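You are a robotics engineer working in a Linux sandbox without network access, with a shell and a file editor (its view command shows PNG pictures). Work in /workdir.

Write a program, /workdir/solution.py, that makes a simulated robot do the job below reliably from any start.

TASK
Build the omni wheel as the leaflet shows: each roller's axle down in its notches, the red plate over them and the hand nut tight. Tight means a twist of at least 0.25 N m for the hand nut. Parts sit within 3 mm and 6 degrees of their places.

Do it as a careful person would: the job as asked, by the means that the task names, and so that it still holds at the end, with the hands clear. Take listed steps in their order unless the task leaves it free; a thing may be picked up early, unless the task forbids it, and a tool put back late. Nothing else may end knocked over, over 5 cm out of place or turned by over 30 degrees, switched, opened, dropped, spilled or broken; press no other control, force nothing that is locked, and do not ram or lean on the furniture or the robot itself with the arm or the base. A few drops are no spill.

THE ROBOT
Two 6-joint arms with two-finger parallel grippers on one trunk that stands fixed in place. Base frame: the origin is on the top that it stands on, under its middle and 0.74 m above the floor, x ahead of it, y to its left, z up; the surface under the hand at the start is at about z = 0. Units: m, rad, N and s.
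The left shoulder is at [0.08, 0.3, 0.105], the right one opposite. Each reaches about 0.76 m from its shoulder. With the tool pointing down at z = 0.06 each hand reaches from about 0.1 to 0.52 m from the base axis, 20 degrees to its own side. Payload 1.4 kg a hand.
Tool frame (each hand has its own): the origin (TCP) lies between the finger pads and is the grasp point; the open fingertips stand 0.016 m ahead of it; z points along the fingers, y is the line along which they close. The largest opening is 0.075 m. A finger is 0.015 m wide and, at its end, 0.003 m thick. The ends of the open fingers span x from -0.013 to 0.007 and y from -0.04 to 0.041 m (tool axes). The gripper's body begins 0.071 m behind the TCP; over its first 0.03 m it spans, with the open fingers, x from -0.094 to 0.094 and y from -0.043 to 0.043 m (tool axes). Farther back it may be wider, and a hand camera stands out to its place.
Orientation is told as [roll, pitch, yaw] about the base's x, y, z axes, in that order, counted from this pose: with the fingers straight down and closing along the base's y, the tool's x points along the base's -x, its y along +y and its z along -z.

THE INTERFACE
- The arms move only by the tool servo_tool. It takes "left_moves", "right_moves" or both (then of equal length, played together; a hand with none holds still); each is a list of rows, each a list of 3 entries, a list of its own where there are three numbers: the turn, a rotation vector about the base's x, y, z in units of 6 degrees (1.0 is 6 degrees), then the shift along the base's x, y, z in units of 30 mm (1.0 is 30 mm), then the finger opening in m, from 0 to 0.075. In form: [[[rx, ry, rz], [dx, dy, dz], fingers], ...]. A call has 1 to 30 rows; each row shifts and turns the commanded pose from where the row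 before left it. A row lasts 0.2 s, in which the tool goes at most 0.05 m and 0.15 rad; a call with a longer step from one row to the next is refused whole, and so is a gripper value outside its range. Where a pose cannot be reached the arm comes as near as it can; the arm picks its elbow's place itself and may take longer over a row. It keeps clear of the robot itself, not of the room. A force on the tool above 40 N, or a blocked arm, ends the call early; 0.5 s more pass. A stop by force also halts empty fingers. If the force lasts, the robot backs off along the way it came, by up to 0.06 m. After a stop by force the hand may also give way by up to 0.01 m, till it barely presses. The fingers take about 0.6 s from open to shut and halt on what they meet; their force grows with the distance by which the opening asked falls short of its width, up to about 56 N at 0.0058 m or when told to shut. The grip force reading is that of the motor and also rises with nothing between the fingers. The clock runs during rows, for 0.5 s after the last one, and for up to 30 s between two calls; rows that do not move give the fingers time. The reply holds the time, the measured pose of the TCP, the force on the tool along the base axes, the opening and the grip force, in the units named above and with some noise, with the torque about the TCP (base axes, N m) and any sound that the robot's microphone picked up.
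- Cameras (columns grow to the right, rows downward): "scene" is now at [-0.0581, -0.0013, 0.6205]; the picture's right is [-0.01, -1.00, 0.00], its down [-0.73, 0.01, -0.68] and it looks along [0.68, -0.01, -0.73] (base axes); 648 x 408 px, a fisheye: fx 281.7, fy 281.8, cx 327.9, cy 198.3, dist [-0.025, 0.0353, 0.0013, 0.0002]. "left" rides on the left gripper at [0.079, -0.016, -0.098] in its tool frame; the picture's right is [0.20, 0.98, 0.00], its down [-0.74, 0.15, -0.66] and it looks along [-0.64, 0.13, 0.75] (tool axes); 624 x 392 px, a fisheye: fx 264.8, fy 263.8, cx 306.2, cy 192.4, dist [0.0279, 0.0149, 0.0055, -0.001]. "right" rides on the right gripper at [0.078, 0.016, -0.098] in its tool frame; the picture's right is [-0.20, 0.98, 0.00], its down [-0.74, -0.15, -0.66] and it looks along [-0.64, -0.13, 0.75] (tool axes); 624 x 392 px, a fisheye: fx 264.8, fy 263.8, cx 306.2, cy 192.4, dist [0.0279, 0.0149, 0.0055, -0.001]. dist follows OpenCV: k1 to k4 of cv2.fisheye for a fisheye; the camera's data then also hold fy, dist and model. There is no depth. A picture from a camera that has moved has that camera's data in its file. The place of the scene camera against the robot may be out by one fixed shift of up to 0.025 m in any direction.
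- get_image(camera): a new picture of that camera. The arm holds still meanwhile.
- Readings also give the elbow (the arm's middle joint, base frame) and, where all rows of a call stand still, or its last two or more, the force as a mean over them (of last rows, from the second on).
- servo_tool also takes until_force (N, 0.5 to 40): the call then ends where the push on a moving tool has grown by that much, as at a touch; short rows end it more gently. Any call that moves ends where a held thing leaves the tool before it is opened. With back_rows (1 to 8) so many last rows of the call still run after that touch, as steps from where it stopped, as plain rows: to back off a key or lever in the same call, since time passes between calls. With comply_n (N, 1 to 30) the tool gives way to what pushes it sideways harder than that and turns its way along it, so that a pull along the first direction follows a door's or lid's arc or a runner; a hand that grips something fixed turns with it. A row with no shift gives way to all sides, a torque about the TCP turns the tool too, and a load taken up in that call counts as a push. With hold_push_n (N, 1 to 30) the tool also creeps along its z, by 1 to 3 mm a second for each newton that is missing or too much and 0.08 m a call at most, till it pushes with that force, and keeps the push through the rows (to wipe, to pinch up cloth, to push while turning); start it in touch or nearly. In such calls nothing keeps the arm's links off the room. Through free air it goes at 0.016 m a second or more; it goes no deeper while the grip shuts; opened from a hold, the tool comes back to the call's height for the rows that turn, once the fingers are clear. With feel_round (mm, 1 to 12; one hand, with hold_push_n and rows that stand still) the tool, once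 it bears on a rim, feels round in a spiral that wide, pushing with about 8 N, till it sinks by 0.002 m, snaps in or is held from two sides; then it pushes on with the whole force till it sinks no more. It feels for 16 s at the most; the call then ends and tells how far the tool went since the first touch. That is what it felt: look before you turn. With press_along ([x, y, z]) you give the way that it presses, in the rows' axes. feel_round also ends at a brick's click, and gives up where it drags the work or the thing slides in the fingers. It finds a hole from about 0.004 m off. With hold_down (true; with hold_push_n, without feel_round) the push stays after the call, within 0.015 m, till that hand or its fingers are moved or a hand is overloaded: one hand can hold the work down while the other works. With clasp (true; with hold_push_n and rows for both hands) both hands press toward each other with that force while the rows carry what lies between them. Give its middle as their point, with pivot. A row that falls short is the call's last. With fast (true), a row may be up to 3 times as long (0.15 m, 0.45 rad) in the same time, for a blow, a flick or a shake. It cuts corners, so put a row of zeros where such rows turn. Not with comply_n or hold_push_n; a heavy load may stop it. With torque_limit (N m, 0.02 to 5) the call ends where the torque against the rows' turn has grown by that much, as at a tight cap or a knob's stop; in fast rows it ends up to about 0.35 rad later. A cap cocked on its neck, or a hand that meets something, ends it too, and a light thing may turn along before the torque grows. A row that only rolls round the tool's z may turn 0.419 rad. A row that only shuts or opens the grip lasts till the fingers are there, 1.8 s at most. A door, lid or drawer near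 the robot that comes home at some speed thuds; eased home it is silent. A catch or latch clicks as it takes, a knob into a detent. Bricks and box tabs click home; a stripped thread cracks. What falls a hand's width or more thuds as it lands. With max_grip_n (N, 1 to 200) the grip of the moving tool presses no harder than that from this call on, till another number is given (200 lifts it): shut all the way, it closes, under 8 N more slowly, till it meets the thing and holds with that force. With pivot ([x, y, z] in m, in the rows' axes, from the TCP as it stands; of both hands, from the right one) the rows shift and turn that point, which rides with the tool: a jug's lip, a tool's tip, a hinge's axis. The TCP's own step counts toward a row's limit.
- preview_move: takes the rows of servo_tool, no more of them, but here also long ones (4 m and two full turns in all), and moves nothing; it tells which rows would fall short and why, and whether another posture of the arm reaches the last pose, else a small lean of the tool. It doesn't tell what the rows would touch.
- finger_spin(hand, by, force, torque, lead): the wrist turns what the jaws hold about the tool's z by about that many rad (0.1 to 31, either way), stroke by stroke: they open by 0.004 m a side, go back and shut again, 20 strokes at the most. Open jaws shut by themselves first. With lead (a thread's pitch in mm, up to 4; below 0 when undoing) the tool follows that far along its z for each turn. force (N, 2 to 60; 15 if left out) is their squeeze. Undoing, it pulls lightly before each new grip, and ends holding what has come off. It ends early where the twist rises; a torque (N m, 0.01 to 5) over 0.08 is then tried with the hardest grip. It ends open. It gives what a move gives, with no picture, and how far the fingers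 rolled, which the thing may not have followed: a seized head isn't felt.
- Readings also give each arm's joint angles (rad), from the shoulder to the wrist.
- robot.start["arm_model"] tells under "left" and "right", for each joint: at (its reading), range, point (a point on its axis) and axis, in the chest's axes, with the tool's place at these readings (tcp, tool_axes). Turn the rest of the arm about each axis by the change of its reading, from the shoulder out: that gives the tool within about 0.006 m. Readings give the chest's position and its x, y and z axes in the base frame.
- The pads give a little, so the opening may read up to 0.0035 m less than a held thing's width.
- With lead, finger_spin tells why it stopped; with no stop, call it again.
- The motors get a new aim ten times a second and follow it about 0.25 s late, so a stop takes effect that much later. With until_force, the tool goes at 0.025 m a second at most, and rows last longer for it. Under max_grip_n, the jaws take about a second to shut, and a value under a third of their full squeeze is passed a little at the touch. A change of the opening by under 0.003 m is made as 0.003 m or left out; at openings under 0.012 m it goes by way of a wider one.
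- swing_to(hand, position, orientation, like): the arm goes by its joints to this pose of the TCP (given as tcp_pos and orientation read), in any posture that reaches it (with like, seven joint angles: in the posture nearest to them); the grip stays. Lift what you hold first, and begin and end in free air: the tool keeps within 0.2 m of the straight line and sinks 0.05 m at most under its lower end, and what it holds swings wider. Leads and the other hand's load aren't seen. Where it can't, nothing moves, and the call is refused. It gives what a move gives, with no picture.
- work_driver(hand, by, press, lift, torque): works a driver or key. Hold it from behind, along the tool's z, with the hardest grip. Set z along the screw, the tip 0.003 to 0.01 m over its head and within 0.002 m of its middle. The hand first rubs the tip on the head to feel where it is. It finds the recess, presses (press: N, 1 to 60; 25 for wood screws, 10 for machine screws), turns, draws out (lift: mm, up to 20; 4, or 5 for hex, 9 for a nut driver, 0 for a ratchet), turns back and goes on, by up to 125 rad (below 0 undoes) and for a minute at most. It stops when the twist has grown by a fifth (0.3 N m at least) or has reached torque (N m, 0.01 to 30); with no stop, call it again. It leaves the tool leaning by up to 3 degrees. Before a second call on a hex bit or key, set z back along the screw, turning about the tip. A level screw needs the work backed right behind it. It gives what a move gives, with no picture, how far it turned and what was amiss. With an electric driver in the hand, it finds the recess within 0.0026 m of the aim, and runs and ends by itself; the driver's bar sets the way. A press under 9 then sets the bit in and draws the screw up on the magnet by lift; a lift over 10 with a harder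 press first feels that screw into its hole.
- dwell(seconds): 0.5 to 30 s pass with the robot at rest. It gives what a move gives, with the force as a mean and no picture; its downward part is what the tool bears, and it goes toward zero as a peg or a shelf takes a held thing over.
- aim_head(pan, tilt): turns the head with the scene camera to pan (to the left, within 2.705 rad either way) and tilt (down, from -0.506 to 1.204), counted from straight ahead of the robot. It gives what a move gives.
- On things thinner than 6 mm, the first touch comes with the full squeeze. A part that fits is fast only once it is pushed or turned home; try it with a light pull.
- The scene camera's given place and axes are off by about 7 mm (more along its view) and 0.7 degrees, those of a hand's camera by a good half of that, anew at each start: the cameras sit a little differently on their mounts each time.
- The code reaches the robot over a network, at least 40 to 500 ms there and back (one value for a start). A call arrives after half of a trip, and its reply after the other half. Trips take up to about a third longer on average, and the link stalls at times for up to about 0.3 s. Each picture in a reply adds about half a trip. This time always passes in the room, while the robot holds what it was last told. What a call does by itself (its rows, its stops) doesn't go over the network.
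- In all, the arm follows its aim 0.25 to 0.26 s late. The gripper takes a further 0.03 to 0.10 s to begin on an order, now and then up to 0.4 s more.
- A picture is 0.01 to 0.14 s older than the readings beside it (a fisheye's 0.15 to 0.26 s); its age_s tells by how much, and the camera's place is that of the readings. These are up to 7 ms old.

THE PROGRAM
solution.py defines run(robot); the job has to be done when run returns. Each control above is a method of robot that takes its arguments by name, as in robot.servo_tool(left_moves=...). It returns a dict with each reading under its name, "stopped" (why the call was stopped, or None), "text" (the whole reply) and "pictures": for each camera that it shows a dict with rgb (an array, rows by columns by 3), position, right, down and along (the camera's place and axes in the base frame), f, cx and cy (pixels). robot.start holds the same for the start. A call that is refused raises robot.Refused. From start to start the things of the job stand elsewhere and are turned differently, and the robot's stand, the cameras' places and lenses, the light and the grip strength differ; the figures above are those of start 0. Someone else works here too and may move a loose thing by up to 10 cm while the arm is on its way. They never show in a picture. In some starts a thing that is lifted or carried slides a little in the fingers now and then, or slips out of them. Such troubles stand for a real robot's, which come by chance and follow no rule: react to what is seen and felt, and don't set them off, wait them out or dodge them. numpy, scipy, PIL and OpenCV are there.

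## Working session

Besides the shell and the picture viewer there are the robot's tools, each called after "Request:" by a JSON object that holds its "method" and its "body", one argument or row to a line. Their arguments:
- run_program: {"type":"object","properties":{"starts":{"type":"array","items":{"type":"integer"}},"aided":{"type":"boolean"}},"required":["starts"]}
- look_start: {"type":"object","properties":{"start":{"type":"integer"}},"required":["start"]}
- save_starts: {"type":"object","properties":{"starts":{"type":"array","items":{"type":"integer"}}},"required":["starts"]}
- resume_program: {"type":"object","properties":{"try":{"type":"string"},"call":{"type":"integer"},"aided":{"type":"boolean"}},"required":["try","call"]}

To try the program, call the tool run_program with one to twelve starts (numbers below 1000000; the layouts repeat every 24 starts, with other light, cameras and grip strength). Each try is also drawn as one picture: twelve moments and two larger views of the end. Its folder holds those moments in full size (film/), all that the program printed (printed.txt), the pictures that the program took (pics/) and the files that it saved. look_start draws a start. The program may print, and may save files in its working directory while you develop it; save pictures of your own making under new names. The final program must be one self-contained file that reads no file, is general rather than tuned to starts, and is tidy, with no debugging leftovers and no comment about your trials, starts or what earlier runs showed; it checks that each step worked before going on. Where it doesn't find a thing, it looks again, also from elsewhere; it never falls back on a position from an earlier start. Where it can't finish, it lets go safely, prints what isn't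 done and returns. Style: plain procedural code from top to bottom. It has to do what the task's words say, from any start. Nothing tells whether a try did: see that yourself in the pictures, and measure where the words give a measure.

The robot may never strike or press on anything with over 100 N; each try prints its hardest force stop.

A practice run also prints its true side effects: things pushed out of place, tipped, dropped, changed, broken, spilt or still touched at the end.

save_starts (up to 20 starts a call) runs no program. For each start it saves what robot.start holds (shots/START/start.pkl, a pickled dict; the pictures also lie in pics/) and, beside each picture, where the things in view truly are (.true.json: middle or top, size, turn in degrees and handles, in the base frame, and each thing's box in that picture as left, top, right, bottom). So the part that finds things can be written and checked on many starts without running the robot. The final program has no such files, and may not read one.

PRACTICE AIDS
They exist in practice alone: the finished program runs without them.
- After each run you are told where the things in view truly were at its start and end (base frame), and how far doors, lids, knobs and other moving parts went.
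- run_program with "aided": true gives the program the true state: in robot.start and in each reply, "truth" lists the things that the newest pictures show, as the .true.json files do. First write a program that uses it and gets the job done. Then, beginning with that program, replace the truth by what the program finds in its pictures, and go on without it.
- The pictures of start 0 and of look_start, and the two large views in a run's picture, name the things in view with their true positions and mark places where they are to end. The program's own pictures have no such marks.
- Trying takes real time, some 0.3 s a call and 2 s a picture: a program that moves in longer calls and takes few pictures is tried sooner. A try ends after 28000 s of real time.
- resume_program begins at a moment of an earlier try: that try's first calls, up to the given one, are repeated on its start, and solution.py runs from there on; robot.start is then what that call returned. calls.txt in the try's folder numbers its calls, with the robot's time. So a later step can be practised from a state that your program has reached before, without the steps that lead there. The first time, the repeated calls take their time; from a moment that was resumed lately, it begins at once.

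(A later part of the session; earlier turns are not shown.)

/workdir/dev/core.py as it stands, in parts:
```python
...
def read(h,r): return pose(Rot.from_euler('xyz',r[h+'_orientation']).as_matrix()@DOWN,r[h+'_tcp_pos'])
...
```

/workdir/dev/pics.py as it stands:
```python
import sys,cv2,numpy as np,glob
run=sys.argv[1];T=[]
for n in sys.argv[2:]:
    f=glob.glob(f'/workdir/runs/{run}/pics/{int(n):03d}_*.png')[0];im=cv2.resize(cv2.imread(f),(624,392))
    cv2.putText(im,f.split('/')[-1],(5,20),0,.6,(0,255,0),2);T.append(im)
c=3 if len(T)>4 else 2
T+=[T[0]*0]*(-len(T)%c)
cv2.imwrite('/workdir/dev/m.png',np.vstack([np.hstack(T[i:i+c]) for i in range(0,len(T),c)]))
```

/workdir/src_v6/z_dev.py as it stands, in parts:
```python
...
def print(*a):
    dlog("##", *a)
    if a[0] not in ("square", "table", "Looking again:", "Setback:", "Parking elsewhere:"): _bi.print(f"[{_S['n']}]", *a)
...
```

Request:
{"method": "run_program", "body": {
  "starts": [112,113,114,115,116,117,118,119,120,121,122,123]
}}

```text
start 112: the program ran to its end; ended at 1194 s after 496 calls; force stops 0; side effects: none; picture: runs/033_start112/film.png
truly, at the start (base frame, m): omni wheel hub middle [0.356, -0.1, 0.026], turned 139.0 degrees; rubber roller middle [0.32, -0.223, 0.012], turned -112.0 degrees; rubber roller middle [0.255, -0.167, 0.012], turned 117.0 degrees; rubber roller middle [0.072, 0.071, 0.012], turned 23.0 degrees; rubber roller middle [0.457, -0.197, 0.012], turned 134.0 degrees; rubber roller middle [0.357, -0.438, 0.012], turned 168.0 degrees; rubber roller middle [0.458, -0.466, 0.012], turned -108.0 degrees; rubber roller middle [0.265, -0.369, 0.012], turned 18.0 degrees; rubber roller middle [0.519, -0.502, 0.012], turned 141.0 degrees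; clamp plate middle [0.631, -0.432, 0.009], turned 71.0 degrees; hand nut middle [0.277, 0.079, 0.009], turned 141.0 degrees; leaflet middle [0.559, -0.03, 0.133], turned -45.0 degrees; roller rack middle [0.169, -0.022, 0.004], turned -45.0 degrees; roller rack middle [0.473, -0.326, 0.004], turned -45.0 degrees
truly, at the end (base frame, m): omni wheel hub middle [0.359, -0.095, 0.026], turned 65.0 degrees; rubber roller middle [0.339, -0.041, 0.014], turned -160.0 degrees; rubber roller middle [0.306, -0.071, 0.014], turned 65.0 degrees; rubber roller middle [0.379, -0.15, 0.014], turned -160.0 degrees; rubber roller middle [0.383, -0.043, 0.014], turned 155.0 degrees; rubber roller middle [0.335, -0.148, 0.014], turned 155.0 degrees; rubber roller middle [0.412, -0.12, 0.014], turned -115.0 degrees; rubber roller middle [0.305, -0.116, 0.014], turned -70.0 degrees; rubber roller middle [0.414, -0.076, 0.014], turned 110.0 degrees; clamp plate middle [0.359, -0.095, 0.026], turned -25.0 degrees; hand nut middle [0.359, -0.095, 0.044], turned 53.0 degrees; roller rack middle [0.473, -0.326, 0.004], turned -45.0 degrees; roller rack middle [0.169, -0.022, 0.004], turned -45.0 degrees; leaflet middle [0.559, -0.03, 0.133], turned -45.0 degrees
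Setback: the roller doesn't go down into its notches
Setback: the right arm was stopped: stopped in row 8 (right hand): the held thing left the tool; the commanded pose is now the measured one
The wheel is built; the nut took 0.40 N m.

start 113: the program ran to its end; ended at 1007 s after 426 calls; force stops 0; side effects: none; picture: runs/033_start113/film.png
truly, at the start (base frame, m): omni wheel hub middle [0.315, -0.218, 0.026], turned -135.0 degrees; rubber roller middle [0.303, 0.021, 0.012], turned 145.0 degrees; rubber roller middle [0.345, -0.075, 0.012], turned -8.0 degrees; rubber roller middle [0.332, -0.355, 0.012], turned -142.0 degrees; rubber roller middle [0.406, -0.304, 0.012], turned -81.0 degrees; rubber roller middle [0.471, -0.243, 0.012], turned -130.0 degrees; rubber roller middle [0.564, -0.567, 0.012], turned -91.0 degrees; rubber roller middle [0.665, -0.632, 0.012], turned 57.0 degrees; rubber roller middle [0.679, -0.448, 0.012], turned -165.0 degrees; clamp plate middle [0.419, -0.601, 0.009], turned 67.0 degrees; hand nut middle [0.217, -0.31, 0.009], turned 91.0 degrees; leaflet middle [0.579, -0.092, 0.133], turned -49.0 degrees; roller rack middle [0.473, -0.397, 0.004], turned -45.0 degrees; roller rack middle [0.169, -0.093, 0.004], turned -45.0 degrees
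truly, at the end (base frame, m): omni wheel hub middle [0.32, -0.225, 0.026], turned 36.0 degrees; rubber roller middle [0.262, -0.216, 0.014], turned -99.0 degrees; rubber roller middle [0.311, -0.283, 0.014], turned 171.0 degrees; rubber roller middle [0.354, -0.271, 0.014], turned 36.0 degrees; rubber roller middle [0.273, -0.259, 0.014], turned 126.0 degrees; rubber roller middle [0.285, -0.178, 0.014], turned 36.0 degrees; rubber roller middle [0.329, -0.168, 0.014], turned 171.0 degrees; rubber roller middle [0.366, -0.191, 0.014], turned 126.0 degrees; rubber roller middle [0.377, -0.234, 0.014], turned 81.0 degrees; clamp plate middle [0.32, -0.225, 0.026], turned -54.0 degrees; hand nut middle [0.32, -0.225, 0.044], turned -83.0 degrees; roller rack middle [0.473, -0.397, 0.004], turned -45.0 degrees; roller rack middle [0.169, -0.093, 0.004], turned -45.0 degrees; leaflet middle [0.579, -0.092, 0.133], turned -49.0 degrees
The wheel is built; the nut took 0.50 N m.

start 114: the program ran to its end; ended at 878 s after 440 calls; force stops 0; side effects: none; picture: runs/033_start114/film.png
truly, at the start (base frame, m): omni wheel hub middle [0.332, -0.197, 0.026], turned -46.0 degrees; rubber roller middle [0.089, 0.041, 0.012], turned 172.0 degrees; rubber roller middle [0.368, -0.085, 0.012], turned -149.0 degrees; rubber roller middle [0.201, 0.152, 0.012], turned -39.0 degrees; rubber roller middle [0.402, -0.273, 0.012], turned -38.0 degrees; rubber roller middle [0.224, -0.244, 0.012], turned 87.0 degrees; rubber roller middle [0.625, -0.319, 0.012], turned -117.0 degrees; rubber roller middle [0.253, -0.32, 0.012], turned -122.0 degrees; rubber roller middle [0.326, -0.425, 0.012], turned -130.0 degrees; clamp plate middle [0.726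, -0.392, 0.009], turned 39.0 degrees; hand nut middle [0.281, 0.054, 0.009], turned 50.0 degrees; roller rack middle [0.473, -0.326, 0.004], turned -45.0 degrees; leaflet middle [0.615, -0.03, 0.133], turned -56.0 degrees; roller rack middle [0.169, -0.022, 0.004], turned -45.0 degrees
truly, at the end (base frame, m): omni wheel hub middle [0.336, -0.213, 0.026], turned 114.0 degrees; rubber roller middle [0.388, -0.189, 0.014], turned -66.0 degrees; rubber roller middle [0.359, -0.265, 0.014], turned 24.0 degrees; rubber roller middle [0.282, -0.237, 0.014], turned 114.0 degrees; rubber roller middle [0.356, -0.158, 0.014], turned 159.0 degrees; rubber roller middle [0.39, -0.234, 0.014], turned -111.0 degrees; rubber roller middle [0.315, -0.267, 0.014], turned 159.0 degrees; rubber roller middle [0.312, -0.16, 0.014], turned 24.0 degrees; rubber roller middle [0.281, -0.192, 0.014], turned 69.0 degrees; clamp plate middle [0.336, -0.213, 0.026], turned -66.0 degrees; hand nut middle [0.336, -0.213, 0.044], turned -155.0 degrees; roller rack middle [0.473, -0.326, 0.004], turned -45.0 degrees; roller rack middle [0.169, -0.022, 0.004], turned -45.0 degrees
The wheel is built; the nut took 0.53 N m.

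start 115: the program ran to its end; ended at 812 s after 411 calls; force stops 0; side effects: none; picture: runs/033_start115/film.png
truly, at the start (base frame, m): omni wheel hub middle [0.36, -0.114, 0.026], turned -126.0 degrees; rubber roller middle [0.232, 0.069, 0.012], turned -18.0 degrees; rubber roller middle [0.189, 0.176, 0.012], turned 22.0 degrees; rubber roller middle [0.326, 0.119, 0.012], turned -115.0 degrees; rubber roller middle [0.393, -0.286, 0.012], turned 107.0 degrees; rubber roller middle [0.462, -0.19, 0.012], turned 20.0 degrees; rubber roller middle [0.289, -0.207, 0.012], turned -179.0 degrees; rubber roller middle [0.445, -0.504, 0.012], turned -149.0 degrees; rubber roller middle [0.339, -0.36, 0.012], turned -159.0 degrees; clamp plate middle [0.681, -0.467, 0.009], turned 8.0 degrees; hand nut middle [0.275, 0.045, 0.009], turned 102.0 degrees; roller rack middle [0.508, -0.361, 0.004], turned -45.0 degrees; roller rack middle [0.157, -0.081, 0.004], turned -19.0 degrees; leaflet middle [0.649, -0.043, 0.133], turned -43.0 degrees
truly, at the end (base frame, m): omni wheel hub middle [0.353, -0.11, 0.026], turned 131.0 degrees; rubber roller middle [0.397, -0.072, 0.014], turned 131.0 degrees; rubber roller middle [0.391, -0.154, 0.014], turned -139.0 degrees; rubber roller middle [0.411, -0.114, 0.014], turned 86.0 degrees; rubber roller middle [0.349, -0.168, 0.014], turned -4.0 degrees; rubber roller middle [0.309, -0.148, 0.014], turned -50.0 degrees; rubber roller middle [0.315, -0.066, 0.014], turned 40.0 degrees; rubber roller middle [0.295, -0.106, 0.014], turned 86.0 degrees; rubber roller middle [0.357, -0.053, 0.014], turned 176.0 degrees; clamp plate middle [0.353, -0.11, 0.026], turned -49.0 degrees; hand nut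 middle [0.353, -0.11, 0.044], turned -42.0 degrees; roller rack middle [0.508, -0.361, 0.004], turned -45.0 degrees; roller rack middle [0.157, -0.081, 0.004], turned -19.0 degrees; leaflet middle [0.649, -0.043, 0.133], turned -43.0 degrees
The wheel is built; the nut took 0.40 N m.

start 116: the program ran to its end; ended at 1058 s after 458 calls; force stops 0; side effects: none; picture: runs/033_start116/film.png
truly, at the start (base frame, m): omni wheel hub middle [0.432, -0.24, 0.026], turned 136.0 degrees; rubber roller middle [0.296, -0.092, 0.012], turned 165.0 degrees; rubber roller middle [0.275, -0.328, 0.012], turned 60.0 degrees; rubber roller middle [0.1, -0.113, 0.017], turned 68.0 degrees; rubber roller middle [0.1, 0.104, 0.012], turned -127.0 degrees; rubber roller middle [0.396, -0.406, 0.012], turned -58.0 degrees; rubber roller middle [0.311, -0.19, 0.012], turned -85.0 degrees; rubber roller middle [0.25, -0.253, 0.012], turned -25.0 degrees; rubber roller middle [0.572, -0.267, 0.012], turned -30.0 degrees; clamp plate middle [0.591, -0.605, 0.009], turned -160.0 degrees; hand nut middle [0.185, 0.01, 0.009], turned 15.0 degrees; roller rack middle [0.507, -0.369, 0.004], turned -46.0 degrees; leaflet middle [0.535, -0.064, 0.133], turned -48.0 degrees; roller rack middle [0.12, -0.127, 0.004], turned -14.0 degrees
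truly, at the end (base frame, m): omni wheel hub middle [0.419, -0.231, 0.026], turned 41.0 degrees; rubber roller middle [0.415, -0.289, 0.014], turned -4.0 degrees; rubber roller middle [0.463, -0.193, 0.014], turned -49.0 degrees; rubber roller middle [0.477, -0.235, 0.014], turned -94.0 degrees; rubber roller middle [0.457, -0.275, 0.014], turned 41.0 degrees; rubber roller middle [0.361, -0.228, 0.014], turned -94.0 degrees; rubber roller middle [0.423, -0.174, 0.014], turned 176.0 degrees; rubber roller middle [0.381, -0.188, 0.014], turned -139.0 degrees; rubber roller middle [0.375, -0.27, 0.014], turned -49.0 degrees; clamp plate middle [0.419, -0.231, 0.026], turned -139.0 degrees; hand nut middle [0.419, -0.231, 0.044], turned -122.0 degrees; roller rack middle [0.507, -0.369, 0.004], turned -46.0 degrees; roller rack middle [0.12, -0.127, 0.004], turned -14.0 degrees; leaflet middle [0.535, -0.064, 0.133], turned -48.0 degrees
Setback: the roller is not where it was last seen
Setback: the fingers don't get down beside the plate
The wheel is built; the nut took 0.40 N m.

start 117: the program ran to its end; ended at 984 s after 508 calls; force stops 0; side effects: none; picture: runs/033_start117/film.png
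truly, at the start (base frame, m): omni wheel hub middle [0.272, -0.078, 0.026], turned 113.0 degrees; rubber roller middle [0.183, 0.246, 0.012], turned -50.0 degrees; rubber roller middle [0.254, 0.226, 0.012], turned 125.0 degrees; rubber roller middle [0.395, 0.154, 0.012], turned -140.0 degrees; rubber roller middle [0.135, 0.032, 0.012], turned 178.0 degrees; rubber roller middle [0.102, -0.111, 0.012], turned 84.0 degrees; rubber roller middle [0.258, -0.22, 0.012], turned 7.0 degrees; rubber roller middle [0.435, -0.323, 0.012], turned 144.0 degrees; rubber roller middle [0.047, -0.11, 0.012], turned 52.0 degrees; clamp plate middle [0.258, -0.548, 0.009], turned -108.0 degrees; hand nut middle [0.323, 0.265, 0.009], turned -149.0 degrees; roller rack middle [0.254, -0.315, 0.004], turned -90.0 degrees; roller rack middle [0.254, 0.115, 0.004], turned -90.0 degrees; leaflet middle [0.574, -0.014, 0.133], turned -103.0 degrees
truly, at the end (base frame, m): omni wheel hub middle [0.277, -0.078, 0.026], turned 15.0 degrees; rubber roller middle [0.293, -0.134, 0.014], turned -164.0 degrees; rubber roller middle [0.262, -0.022, 0.014], turned 14.0 degrees; rubber roller middle [0.248, -0.129, 0.014], turned 150.0 degrees; rubber roller middle [0.327, -0.107, 0.014], turned 60.0 degrees; rubber roller middle [0.307, -0.028, 0.014], turned -30.0 degrees; rubber roller middle [0.227, -0.049, 0.014], turned -121.0 degrees; rubber roller middle [0.222, -0.093, 0.014], turned 105.0 degrees; rubber roller middle [0.334, -0.063, 0.014], turned -75.0 degrees; clamp plate middle [0.277, -0.078, 0.026], turned -75.0 degrees; hand nut middle [0.277, -0.078, 0.044], turned -138.0 degrees; roller rack middle [0.254, -0.315, 0.004], turned -90.0 degrees; leaflet middle [0.574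, -0.014, 0.133], turned -103.0 degrees; roller rack middle [0.256, 0.114, 0.004], turned -90.0 degrees
Setback: the roller is not where it was last seen
The wheel is built; the nut took 0.46 N m.

start 118: the program ran to its end; ended at 966 s after 488 calls; force stops 0; side effects: none; picture: runs/033_start118/film.png
truly, at the start (base frame, m): omni wheel hub middle [0.259, -0.13, 0.026], turned -93.0 degrees; rubber roller middle [0.121, -0.117, 0.012], turned -74.0 degrees; rubber roller middle [0.317, 0.267, 0.012], turned -154.0 degrees; rubber roller middle [0.378, 0.089, 0.012], turned 62.0 degrees; rubber roller middle [0.123, 0.131, 0.012], turned -177.0 degrees; rubber roller middle [0.37, -0.222, 0.012], turned -46.0 degrees; rubber roller middle [0.32, -0.434, 0.012], turned -121.0 degrees; rubber roller middle [0.374, -0.35, 0.012], turned 170.0 degrees; rubber roller middle [0.151, -0.236, 0.012], turned -121.0 degrees; clamp plate middle [0.106, -0.46, 0.009], turned -3.0 degrees; hand nut middle [0.358, 0.044, 0.009], turned -154.0 degrees; roller rack middle [0.254, -0.315, 0.004], turned -90.0 degrees; leaflet middle [0.515, -0.067, 0.133], turned -88.0 degrees; roller rack middle [0.237, 0.088, 0.004], turned -75.0 degrees
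truly, at the end (base frame, m): omni wheel hub middle [0.26, -0.131, 0.026], turned 167.0 degrees; rubber roller middle [0.274, -0.074, 0.014], turned 166.0 degrees; rubber roller middle [0.316, -0.144, 0.014], turned 76.0 degrees; rubber roller middle [0.247, -0.187, 0.014], turned -14.0 degrees; rubber roller middle [0.291, -0.18, 0.014], turned 31.0 degrees; rubber roller middle [0.204, -0.118, 0.014], turned -104.0 degrees; rubber roller middle [0.23, -0.082, 0.014], turned -149.0 degrees; rubber roller middle [0.211, -0.161, 0.014], turned 121.0 degrees; rubber roller middle [0.31, -0.1, 0.014], turned 121.0 degrees; clamp plate middle [0.26, -0.131, 0.026], turned 77.0 degrees; hand nut middle [0.26, -0.131, 0.044], turned 87.0 degrees; roller rack middle [0.254, -0.315, 0.004], turned -90.0 degrees; leaflet middle [0.515, -0.067, 0.133], turned -88.0 degrees; roller rack middle [0.237, 0.088, 0.004], turned -75.0 degrees
The wheel is built; the nut took 0.44 N m.

start 119: the program ran to its end; ended at 888 s after 419 calls; force stops 0; side effects: none; picture: runs/033_start119/film.png
truly, at the start (base frame, m): omni wheel hub middle [0.28, -0.268, 0.026], turned 16.0 degrees; rubber roller middle [0.324, 0.167, 0.012], turned 79.0 degrees; rubber roller middle [0.018, 0.132, 0.012], turned 28.0 degrees; rubber roller middle [0.429, -0.133, 0.012], turned 172.0 degrees; rubber roller middle [0.087, -0.141, 0.012], turned -81.0 degrees; rubber roller middle [0.15, -0.179, 0.012], turned 124.0 degrees; rubber roller middle [0.531, -0.233, 0.012], turned 19.0 degrees; rubber roller middle [0.448, -0.518, 0.012], turned -174.0 degrees; rubber roller middle [0.553, -0.337, 0.012], turned 89.0 degrees; clamp plate middle [0.726, -0.452, 0.009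], turned -62.0 degrees; hand nut middle [0.284, -0.052, 0.009], turned -102.0 degrees; roller rack middle [0.432, -0.39, 0.004], turned -28.0 degrees; leaflet middle [0.59, -0.059, 0.133], turned -37.0 degrees; roller rack middle [0.169, -0.022, 0.004], turned -45.0 degrees
truly, at the end (base frame, m): omni wheel hub middle [0.282, -0.266, 0.026], turned -119.0 degrees; rubber roller middle [0.266, -0.209, 0.014], turned -165.0 degrees; rubber roller middle [0.337, -0.25, 0.014], turned -74.0 degrees; rubber roller middle [0.297, -0.321, 0.014], turned 16.0 degrees; rubber roller middle [0.31, -0.215, 0.014], turned 150.0 degrees; rubber roller middle [0.253, -0.316, 0.014], turned -29.0 degrees; rubber roller middle [0.231, -0.237, 0.014], turned -120.0 degrees; rubber roller middle [0.225, -0.281, 0.014], turned 106.0 degrees; rubber roller middle [0.332, -0.294, 0.014], turned -119.0 degrees; clamp plate middle [0.282, -0.266, 0.026], turned -120.0 degrees; hand nut middle [0.282, -0.266, 0.044], turned 139.0 degrees; roller rack middle [0.432, -0.39, 0.004], turned -28.0 degrees; leaflet middle [0.59, -0.059, 0.133], turned -37.0 degrees; roller rack middle [0.169, -0.022, 0.004], turned -45.0 degrees
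The wheel is built; the nut took 0.45 N m.

start 120: the program ran to its end; ended at 897 s after 438 calls; force stops 0; side effects: none; picture: runs/033_start120/film.png
truly, at the start (base frame, m): omni wheel hub middle [0.162, -0.098, 0.026], turned 165.0 degrees; rubber roller middle [0.183, 0.206, 0.012], turned -128.0 degrees; rubber roller middle [0.078, 0.095, 0.012], turned -33.0 degrees; rubber roller middle [0.367, 0.214, 0.012], turned -145.0 degrees; rubber roller middle [0.152, 0.048, 0.012], turned 82.0 degrees; rubber roller middle [0.164, -0.229, 0.012], turned 134.0 degrees; rubber roller middle [0.28, -0.181, 0.012], turned 175.0 degrees; rubber roller middle [0.313, -0.348, 0.014], turned 168.0 degrees; rubber roller middle [0.318, -0.07, 0.012], turned 114.0 degrees; clamp plate middle [0.224, -0.514, 0.009], turned -101.0 degrees; hand nut middle [0.349, 0.025, 0.009], turned -76.0 degrees; roller rack middle [0.391, -0.314, 0.004], turned -92.0 degrees; roller rack middle [0.254, 0.115, 0.004], turned -90.0 degrees; leaflet middle [0.552, -0.008, 0.133], turned -87.0 degrees
truly, at the end (base frame, m): omni wheel hub middle [0.166, -0.105, 0.026], turned 84.0 degrees; rubber roller middle [0.13, -0.06, 0.014], turned -142.0 degrees; rubber roller middle [0.223, -0.112, 0.014], turned -96.0 degrees; rubber roller middle [0.12, -0.142, 0.014], turned 128.0 degrees; rubber roller middle [0.172, -0.048, 0.014], turned -7.0 degrees; rubber roller middle [0.108, -0.099, 0.014], turned 84.0 degrees; rubber roller middle [0.211, -0.069, 0.014], turned 129.0 degrees; rubber roller middle [0.16, -0.164, 0.014], turned 173.0 degrees; rubber roller middle [0.202, -0.151, 0.014], turned 38.0 degrees; clamp plate middle [0.166, -0.105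, 0.026], turned -96.0 degrees; hand nut middle [0.166, -0.105, 0.044], turned -108.0 degrees; roller rack middle [0.391, -0.314, 0.004], turned -93.0 degrees; leaflet middle [0.552, -0.008, 0.133], turned -87.0 degrees; roller rack middle [0.254, 0.115, 0.004], turned -90.0 degrees
The wheel is built; the nut took 0.45 N m.

start 121: the program ran to its end; ended at 953 s after 472 calls; force stops 0; side effects: none; picture: runs/033_start121/film.png
truly, at the start (base frame, m): omni wheel hub middle [0.331, -0.255, 0.026], turned 37.0 degrees; rubber roller middle [0.195, -0.333, 0.012], turned 37.0 degrees; rubber roller middle [0.128, 0.072, 0.012], turned 158.0 degrees; rubber roller middle [0.307, -0.101, 0.012], turned -22.0 degrees; rubber roller middle [0.246, -0.047, 0.012], turned -67.0 degrees; rubber roller middle [0.154, -0.246, 0.012], turned -138.0 degrees; rubber roller middle [0.406, -0.18, 0.012], turned -25.0 degrees; rubber roller middle [0.268, -0.498, 0.012], turned 73.0 degrees; rubber roller middle [0.41, -0.507, 0.012], turned 26.0 degrees; clamp plate middle [0.652, -0.438, 0.009], turned 117.0 degrees; hand nut middle [0.088, -0.014, 0.009], turned 125.0 degrees; leaflet middle [0.483, -0.05, 0.133], turned -46.0 degrees; roller rack middle [0.473, -0.397, 0.004], turned -45.0 degrees; roller rack middle [0.169, -0.093, 0.004], turned -45.0 degrees
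truly, at the end (base frame, m): omni wheel hub middle [0.31, -0.341, 0.026], turned -100.0 degrees; rubber roller middle [0.367, -0.351, 0.014], turned -101.0 degrees; rubber roller middle [0.342, -0.388, 0.014], turned 35.0 degrees; rubber roller middle [0.3, -0.398, 0.014], turned 170.0 degrees; rubber roller middle [0.262, -0.374, 0.014], turned 125.0 degrees; rubber roller middle [0.277, -0.293, 0.014], turned 34.0 degrees; rubber roller middle [0.32, -0.284, 0.014], turned 169.0 degrees; rubber roller middle [0.358, -0.308, 0.014], turned -56.0 degrees; rubber roller middle [0.253, -0.331, 0.014], turned -101.0 degrees; clamp plate middle [0.31, -0.341, 0.026], turned -10.0 degrees; hand nut middle [0.31, -0.341, 0.044], turned -51.0 degrees; leaflet middle [0.483, -0.05, 0.133], turned -46.0 degrees; roller rack middle [0.163, -0.096, 0.004], turned -45.0 degrees; roller rack middle [0.473, -0.397, 0.004], turned -45.0 degrees
Looking again: the hub is not where it was last seen
Setback: the nut is not where it was last seen
The wheel is built; the nut took 0.44 N m.

start 122: the program ran to its end; ended at 1028 s after 433 calls; force stops 0; side effects: none; picture: runs/033_start122/film.png
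truly, at the start (base frame, m): omni wheel hub middle [0.251, -0.227, 0.026], turned -13.0 degrees; rubber roller middle [0.148, -0.136, 0.017], turned 82.0 degrees; rubber roller middle [0.319, -0.111, 0.012], turned -15.0 degrees; rubber roller middle [0.345, -0.014, 0.012], turned -46.0 degrees; rubber roller middle [0.396, -0.195, 0.012], turned -32.0 degrees; rubber roller middle [0.313, -0.393, 0.012], turned 103.0 degrees; rubber roller middle [0.381, -0.07, 0.012], turned 133.0 degrees; rubber roller middle [0.491, -0.179, 0.012], turned -153.0 degrees; rubber roller middle [0.41, -0.13, 0.012], turned -52.0 degrees; clamp plate middle [0.609, -0.238, 0.009], turned 42.0 degrees; hand nut middle [0.274, 0.087, 0.009], turned 158.0 degrees; roller rack middle [0.473, -0.326, 0.004], turned -45.0 degrees; leaflet middle [0.514, 0.103, 0.133], turned -42.0 degrees; roller rack middle [0.135, -0.089, 0.004], turned -16.0 degrees
truly, at the end (base frame, m): omni wheel hub middle [0.254, -0.222, 0.026], turned -112.0 degrees; rubber roller middle [0.275, -0.169, 0.014], turned -22.0 degrees; rubber roller middle [0.307, -0.245, 0.014], turned -112.0 degrees; rubber roller middle [0.231, -0.276, 0.014], turned 158.0 degrees; rubber roller middle [0.307, -0.2, 0.014], turned -67.0 degrees; rubber roller middle [0.276, -0.276, 0.014], turned 23.0 degrees; rubber roller middle [0.2, -0.201, 0.014], turned -113.0 degrees; rubber roller middle [0.231, -0.169, 0.014], turned 23.0 degrees; rubber roller middle [0.2, -0.245, 0.014], turned -67.0 degrees; clamp plate middle [0.254, -0.222, 0.026], turned -22.0 degrees; hand nut middle [0.254, -0.222, 0.044], turned 20.0 degrees; roller rack middle [0.473, -0.326, 0.004], turned -45.0 degrees; roller rack middle [0.135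, -0.089, 0.004], turned -16.0 degrees; leaflet middle [0.514, 0.103, 0.133], turned -42.0 degrees
The wheel is built; the nut took 0.49 N m.

start 123: the program ran to its end; ended at 882 s after 441 calls; force stops 0; side effects: none; picture: runs/033_start123/film.png
truly, at the start (base frame, m): omni wheel hub middle [0.309, -0.296, 0.026], turned 52.0 degrees; rubber roller middle [0.245, -0.133, 0.012], turned -6.0 degrees; rubber roller middle [0.134, -0.14, 0.012], turned -7.0 degrees; rubber roller middle [0.454, -0.139, 0.012], turned -92.0 degrees; rubber roller middle [0.376, -0.106, 0.012], turned -50.0 degrees; rubber roller middle [0.708, -0.264, 0.012], turned -136.0 degrees; rubber roller middle [0.575, -0.363, 0.012], turned -97.0 degrees; rubber roller middle [0.625, -0.276, 0.012], turned -97.0 degrees; rubber roller middle [0.392, -0.197, 0.012], turned -68.0 degrees; clamp plate middle [0.563, -0.578, 0.009], turned -20.0 degrees; hand nut middle [0.038, 0.104, 0.009], turned -61.0 degrees; roller rack middle [0.473, -0.326, 0.004], turned -45.0 degrees; leaflet middle [0.481, 0.097, 0.133], turned -53.0 degrees; roller rack middle [0.169, -0.022, 0.004], turned -45.0 degrees
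truly, at the end (base frame, m): omni wheel hub middle [0.322, -0.298, 0.026], turned -76.0 degrees; rubber roller middle [0.372, -0.328, 0.014], turned -121.0 degrees; rubber roller middle [0.336, -0.355, 0.014], turned -166.0 degrees; rubber roller middle [0.378, -0.284, 0.014], turned 104.0 degrees; rubber roller middle [0.293, -0.348, 0.014], turned 149.0 degrees; rubber roller middle [0.307, -0.242, 0.014], turned 14.0 degrees; rubber roller middle [0.272, -0.269, 0.014], turned 59.0 degrees; rubber roller middle [0.352, -0.249, 0.014], turned 149.0 degrees; rubber roller middle [0.266, -0.313, 0.014], turned 104.0 degrees; clamp plate middle [0.322, -0.298, 0.026], turned -166.0 degrees; hand nut middle [0.322, -0.298, 0.044], turned -99.0 degrees; roller rack middle [0.473, -0.326, 0.004], turned -45.0 degrees; roller rack middle [0.169, -0.022, 0.004], turned -45.0 degrees; leaflet middle [0.481, 0.097, 0.133], turned -53.0 degrees
The wheel is built; the nut took 0.43 N m.
```

```bash
cd /workdir; cp solution.py sol_clean_033.py; python - <<'E'
import cv2,glob,numpy as np,json
T=[]
for s in range(112,124):
    fs=sorted(glob.glob(f'runs/033_start{s}/pics/*_right.png'),key=lambda f:int(f.split('/')[-1].split('_')[0]))
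    im=cv2.imread(fs[-1])[20:300,150:450].copy();cv2.putText(im,str(s),(5,20),0,.6,(0,255,0),2);T.append(im)
cv2.imwrite('dev/m.png',np.vstack([np.hstack(T[i:i+4]) for i in (0,4,8)]))
for f in sorted(glob.glob('runs/033_start112/pics/*.json'),key=lambda f:int(f.split('/')[-1].split('_')[0])):
    n=f.split('/')[-1][:-5]
    if 20<int(n.split('_')[0])<345:
        d=json.load(open(f));print(n.replace('_right','').replace('_scene','S').replace('_left','L')+('' if 'scene' in n else ':%d'%(d['position'][2]*1000)),end=' ')
E
```

```text
023:192 027:209 028S 031:170 033:144 038:167 041:176 043:146 046:126 051:172 052S 055:165 057:139 062:162 065:169 067:139 069:138 072:137 075:119 079:166 080S 082:165 085:142 090:167 092:173 094:143 097:143 099:123 104:169 105S 107:168 110:142 114:166 117:175 119:145 121:124 126:170 127S 129:170 131:141 136:167 138:175 141:144 143:143 145:125 150:171 151S 153:165 155:163 157:139 162:164 164:169 166:141 169:141 171:121 175:167 176S 179:136 181:127 183:105 188:125 190:136 192:107 195:87 199:132 200S 206:164 210:143 214:170 217:166 219:133 221:131 223:116 226:136 228:132 230:116 232:136 234:132 236:131 239:123 241:133 243:132 245:132 247:116 249:133 251:132 254:128 256:115 257:115 260S 266S 269:194 272:209 273S 275:170 277:144 281:167 284:170 285:170 288:137 290:138 292:123 294:142 296:119 300:166 303:190 306:208 307S 309L:188 310L:188 313:190 314S 317:99 319:95 321:76 326:100 330S 334:195 337:209 339:209 343:201 344S 
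```

View /workdir/dev/m.png

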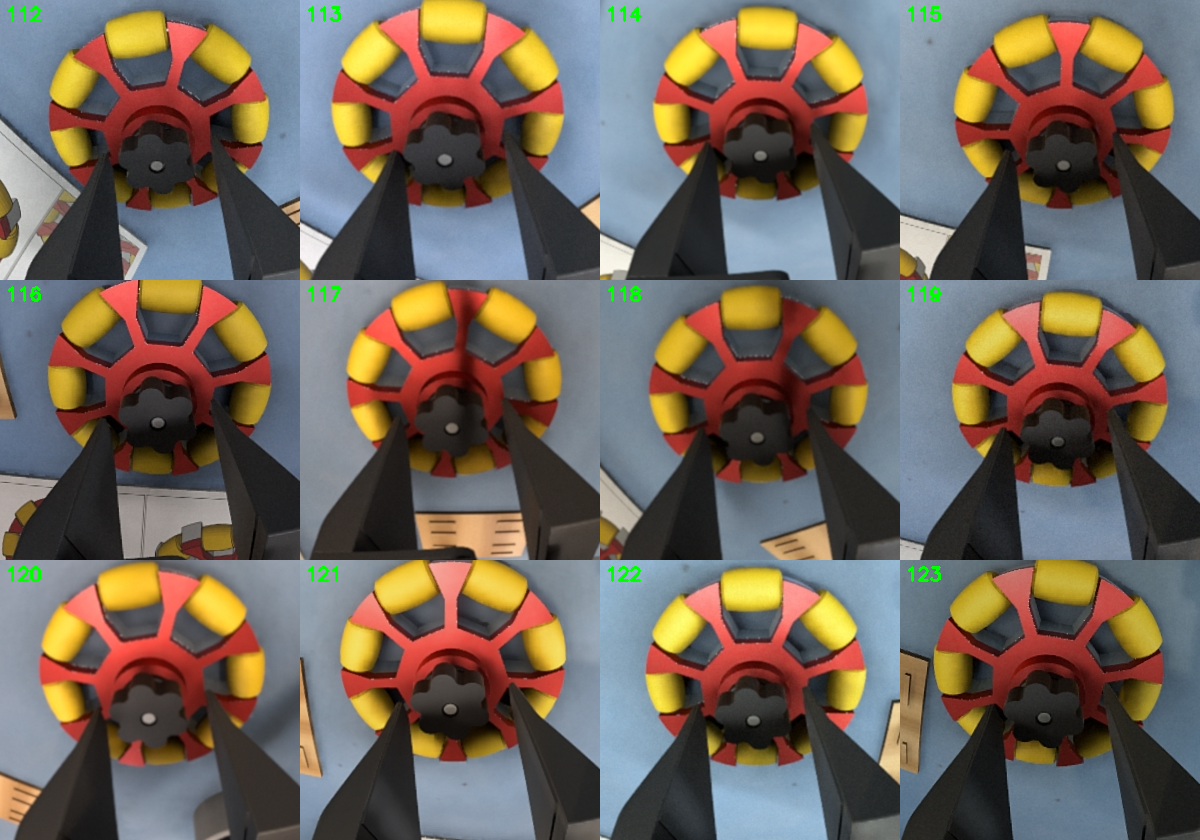

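```bash
cd /workdir; python dev/pics.py 033_start112 223 239 257 321 326 330
```

```text
(no output)
```

View /workdir/dev/m.png

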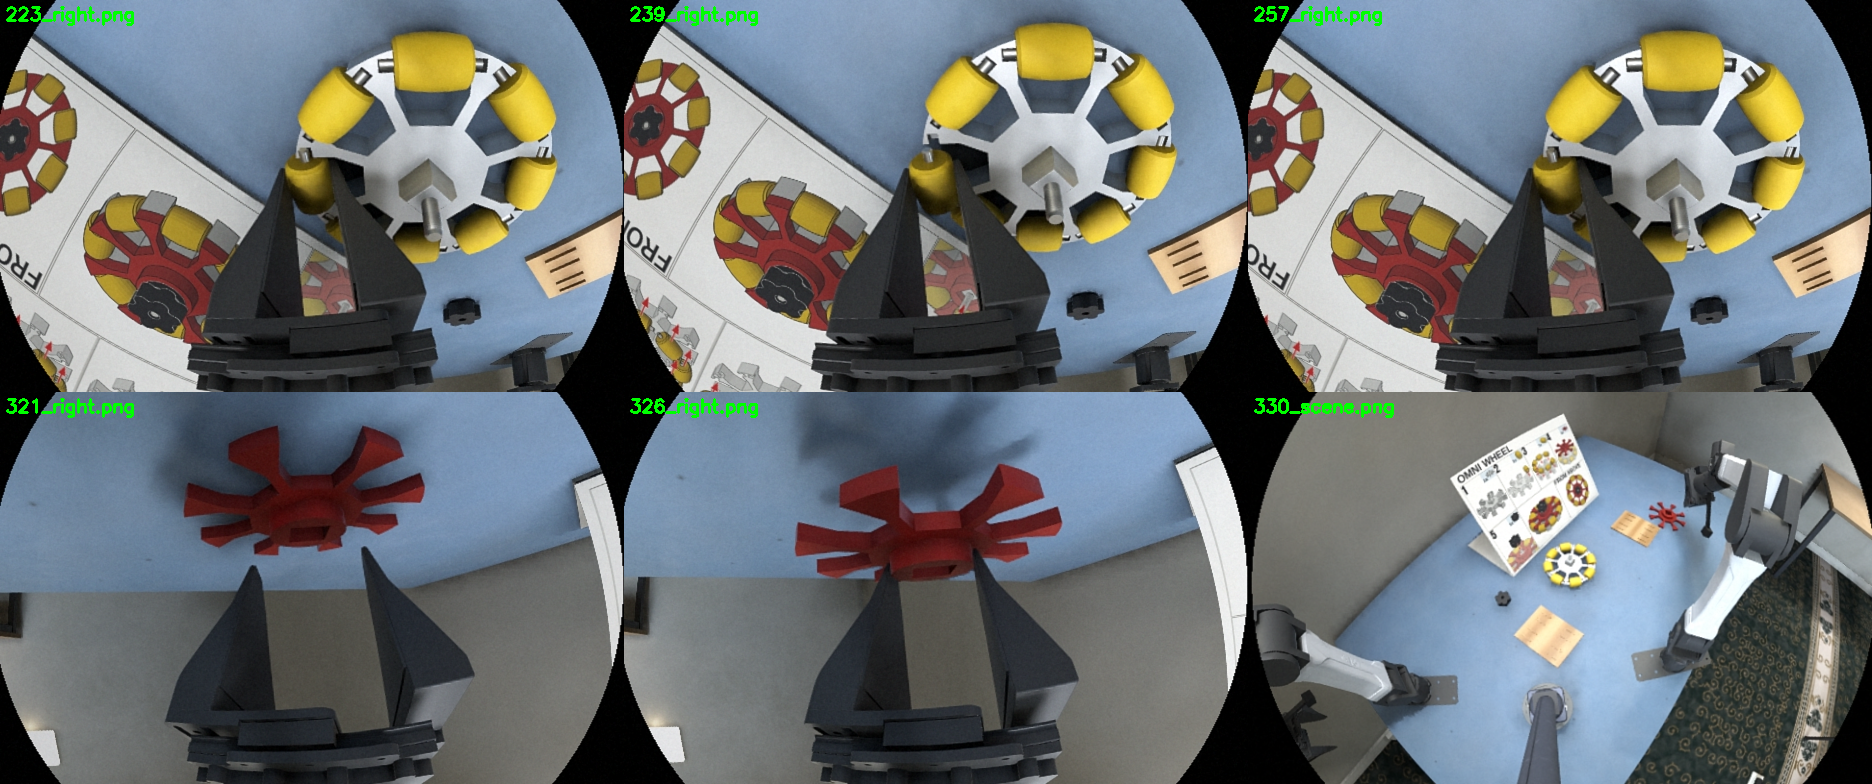

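```bash
cd /workdir; cmp solution.py sol_clean_033.py && echo clean-in-place; cat > dev/t_overlap.py <<'E'
import glob,re,sys,numpy as np,cv2
pad=np.float32([[5,16],[-6,16],[-19,0],[-30,-10],[5,-10]])
for g in sys.argv[1:]:
  for f in sorted(glob.glob(f'/workdir/runs/{g}/dbg.txt')):
    L=open(f).read().split('\n');fresh=False;lags=[]
    for l in L:
        if 'grasp' in l and 'plate' in l: fresh=True;lags=[]
        if '] lag' in l: lags.append(l)
        if 'held plate' in l and fresh:
            fresh=False
            v=[np.array(x.split(),float) for x in re.findall(r'\[([-\d. e+]+)\]',l)[1:4]]
            o,a,was=v[0],v[1]/57.3,v[2]
            h=np.arange(0,18,.1);ov=lambda o:sum(cv2.pointPolygonTest(pad,tuple(map(float,(o+k*a)[[0,2]])),False)>0 for k in h)*.1
            c=np.array([5,0,16.]);hh=lambda o:(c-o)@a;fw=lambda o:(c-o)@np.array([a[2],0,-a[0]])
            if abs(a[0])>.25: print(f.split('/')[3],'pitch %.0f overlap %.1f corner height %.1f ahead %.1f | expected %.1f %.1f'%(np.degrees(np.arcsin(a[0])),ov(o),hh(o),fw(o),hh(was),fw(was)),re.sub(' +',' ',lags[-2].split('lag')[1].split(']')[0]))
E
python dev/t_overlap.py '023*' '026*' '029*' | head -30
```

```text
clean-in-place
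023_start10 pitch -31 overlap 8.9 corner height 8.2 ahead -1.5 | expected 8.1 -0.7  [ -5.7 2. -15.5
023_start14 pitch -30 overlap 7.5 corner height 8.6 ahead -3.1 | expected 8.4 -1.5  [ -3.7 -0.4 -12.2
023_start15 pitch -45 overlap 8.0 corner height 8.6 ahead 1.3 | expected 8.4 2.6  [ -4.1 -1.2 -16.6
023_start16 pitch -38 overlap 8.5 corner height 8.7 ahead 0.6 | expected 8.5 0.6  [ -5.9 -0.1 -17.2
023_start19 pitch -51 overlap 6.9 corner height 9.4 ahead 2.1 | expected 9.4 2.6  [ -4.3 1.9 -17.8
023_start22 pitch 33 overlap 6.5 corner height 14.6 ahead -4.9 | expected 9.2 -0.4  [ 0.1 3. -11.4
023_start3 pitch -30 overlap 8.4 corner height 8.8 ahead -1.1 | expected 8.4 -0.5  [ -3.1 2.2 -15.7
023_start4 pitch -38 overlap 8.3 corner height 9.1 ahead 0.4 | expected 8.2 0.1  [ -3.3 2.2 -12.5
023_start6 pitch -45 overlap 7.8 corner height 9.1 ahead 1.1 | expected 9.5 2.3  [ -5.3 2.5 -18.6
023_start7 pitch -20 overlap 9.2 corner height 8.5 ahead -0.7 | expected 8.7 -0.7  [ -0.2 2.3 -11.9
026_start23 pitch -51 overlap 7.4 corner height 9.3 ahead 1.6 | expected 8.4 2.8  [ -5.5 0.5 -19. 
026_start25 pitch -38 overlap 8.5 corner height 9.2 ahead -0.3 | expected 10.1 1.0  [ -4.4 0.8 -14.6
026_start28 pitch -45 overlap 7.1 corner height 9.6 ahead 1.3 | expected 9.6 2.0  [ -5.4 1.5 -15.2
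026_start31 pitch -20 overlap 8.3 corner height 8.3 ahead -3.5 | expected 8.2 -3.7  [ -2. 2.8 -10.6
026_start33 pitch -38 overlap 9.4 corner height 8.4 ahead -0.2 | expected 8.2 0.7  [ -3.9 0.6 -15.9
026_start36 pitch -45 overlap 7.8 corner height 9.3 ahead 0.9 | expected 9.3 2.8  [ -2.4 3.4 -14.4
026_start42 pitch -51 overlap 5.6 corner height 9.2 ahead 3.9 | expected 9.5 5.1  [ -3.5 0.6 -17.1
026_start43 pitch -51 overlap 7.1 corner height 9.5 ahead 1.7 | expected 9.1 3.4  [ -4. 0.3 -16.9
026_start44 pitch -38 overlap 8.4 corner height 8.4 ahead 0.9 | expected 9.1 1.4  [ -3. 2.4 -15.5
029_start24 pitch -20 overlap 9.0 corner height 8.1 ahead -2.2 | expected 7.7 -2.7  [-0.2 -0.4 3.7
029_start26 pitch -30 overlap 8.6 corner height 8.3 ahead -1.8 | expected 8.6 -1.0  [ -3.6 -1.7 -15.1
029_start29 pitch -45 overlap 6.7 corner height 8.9 ahead 2.3 | expected 9.0 2.5  [ -4.8 0.8 -16.7
029_start35 pitch -51 overlap 5.9 corner height 9.5 ahead 3.0 | expected 9.2 4.7  [ -3.4 2.1 -17.3
029_start38 pitch -30 overlap 8.9 corner height 8.3 ahead -1.2 | expected 8.4 -1.3  [ -5.2 -0.8 -12.6
029_start39 pitch -46 overlap 7.9 corner height 9.3 ahead 0.8 | expected 8.9 2.5  [ -4.1 -0.5 -17.2
```

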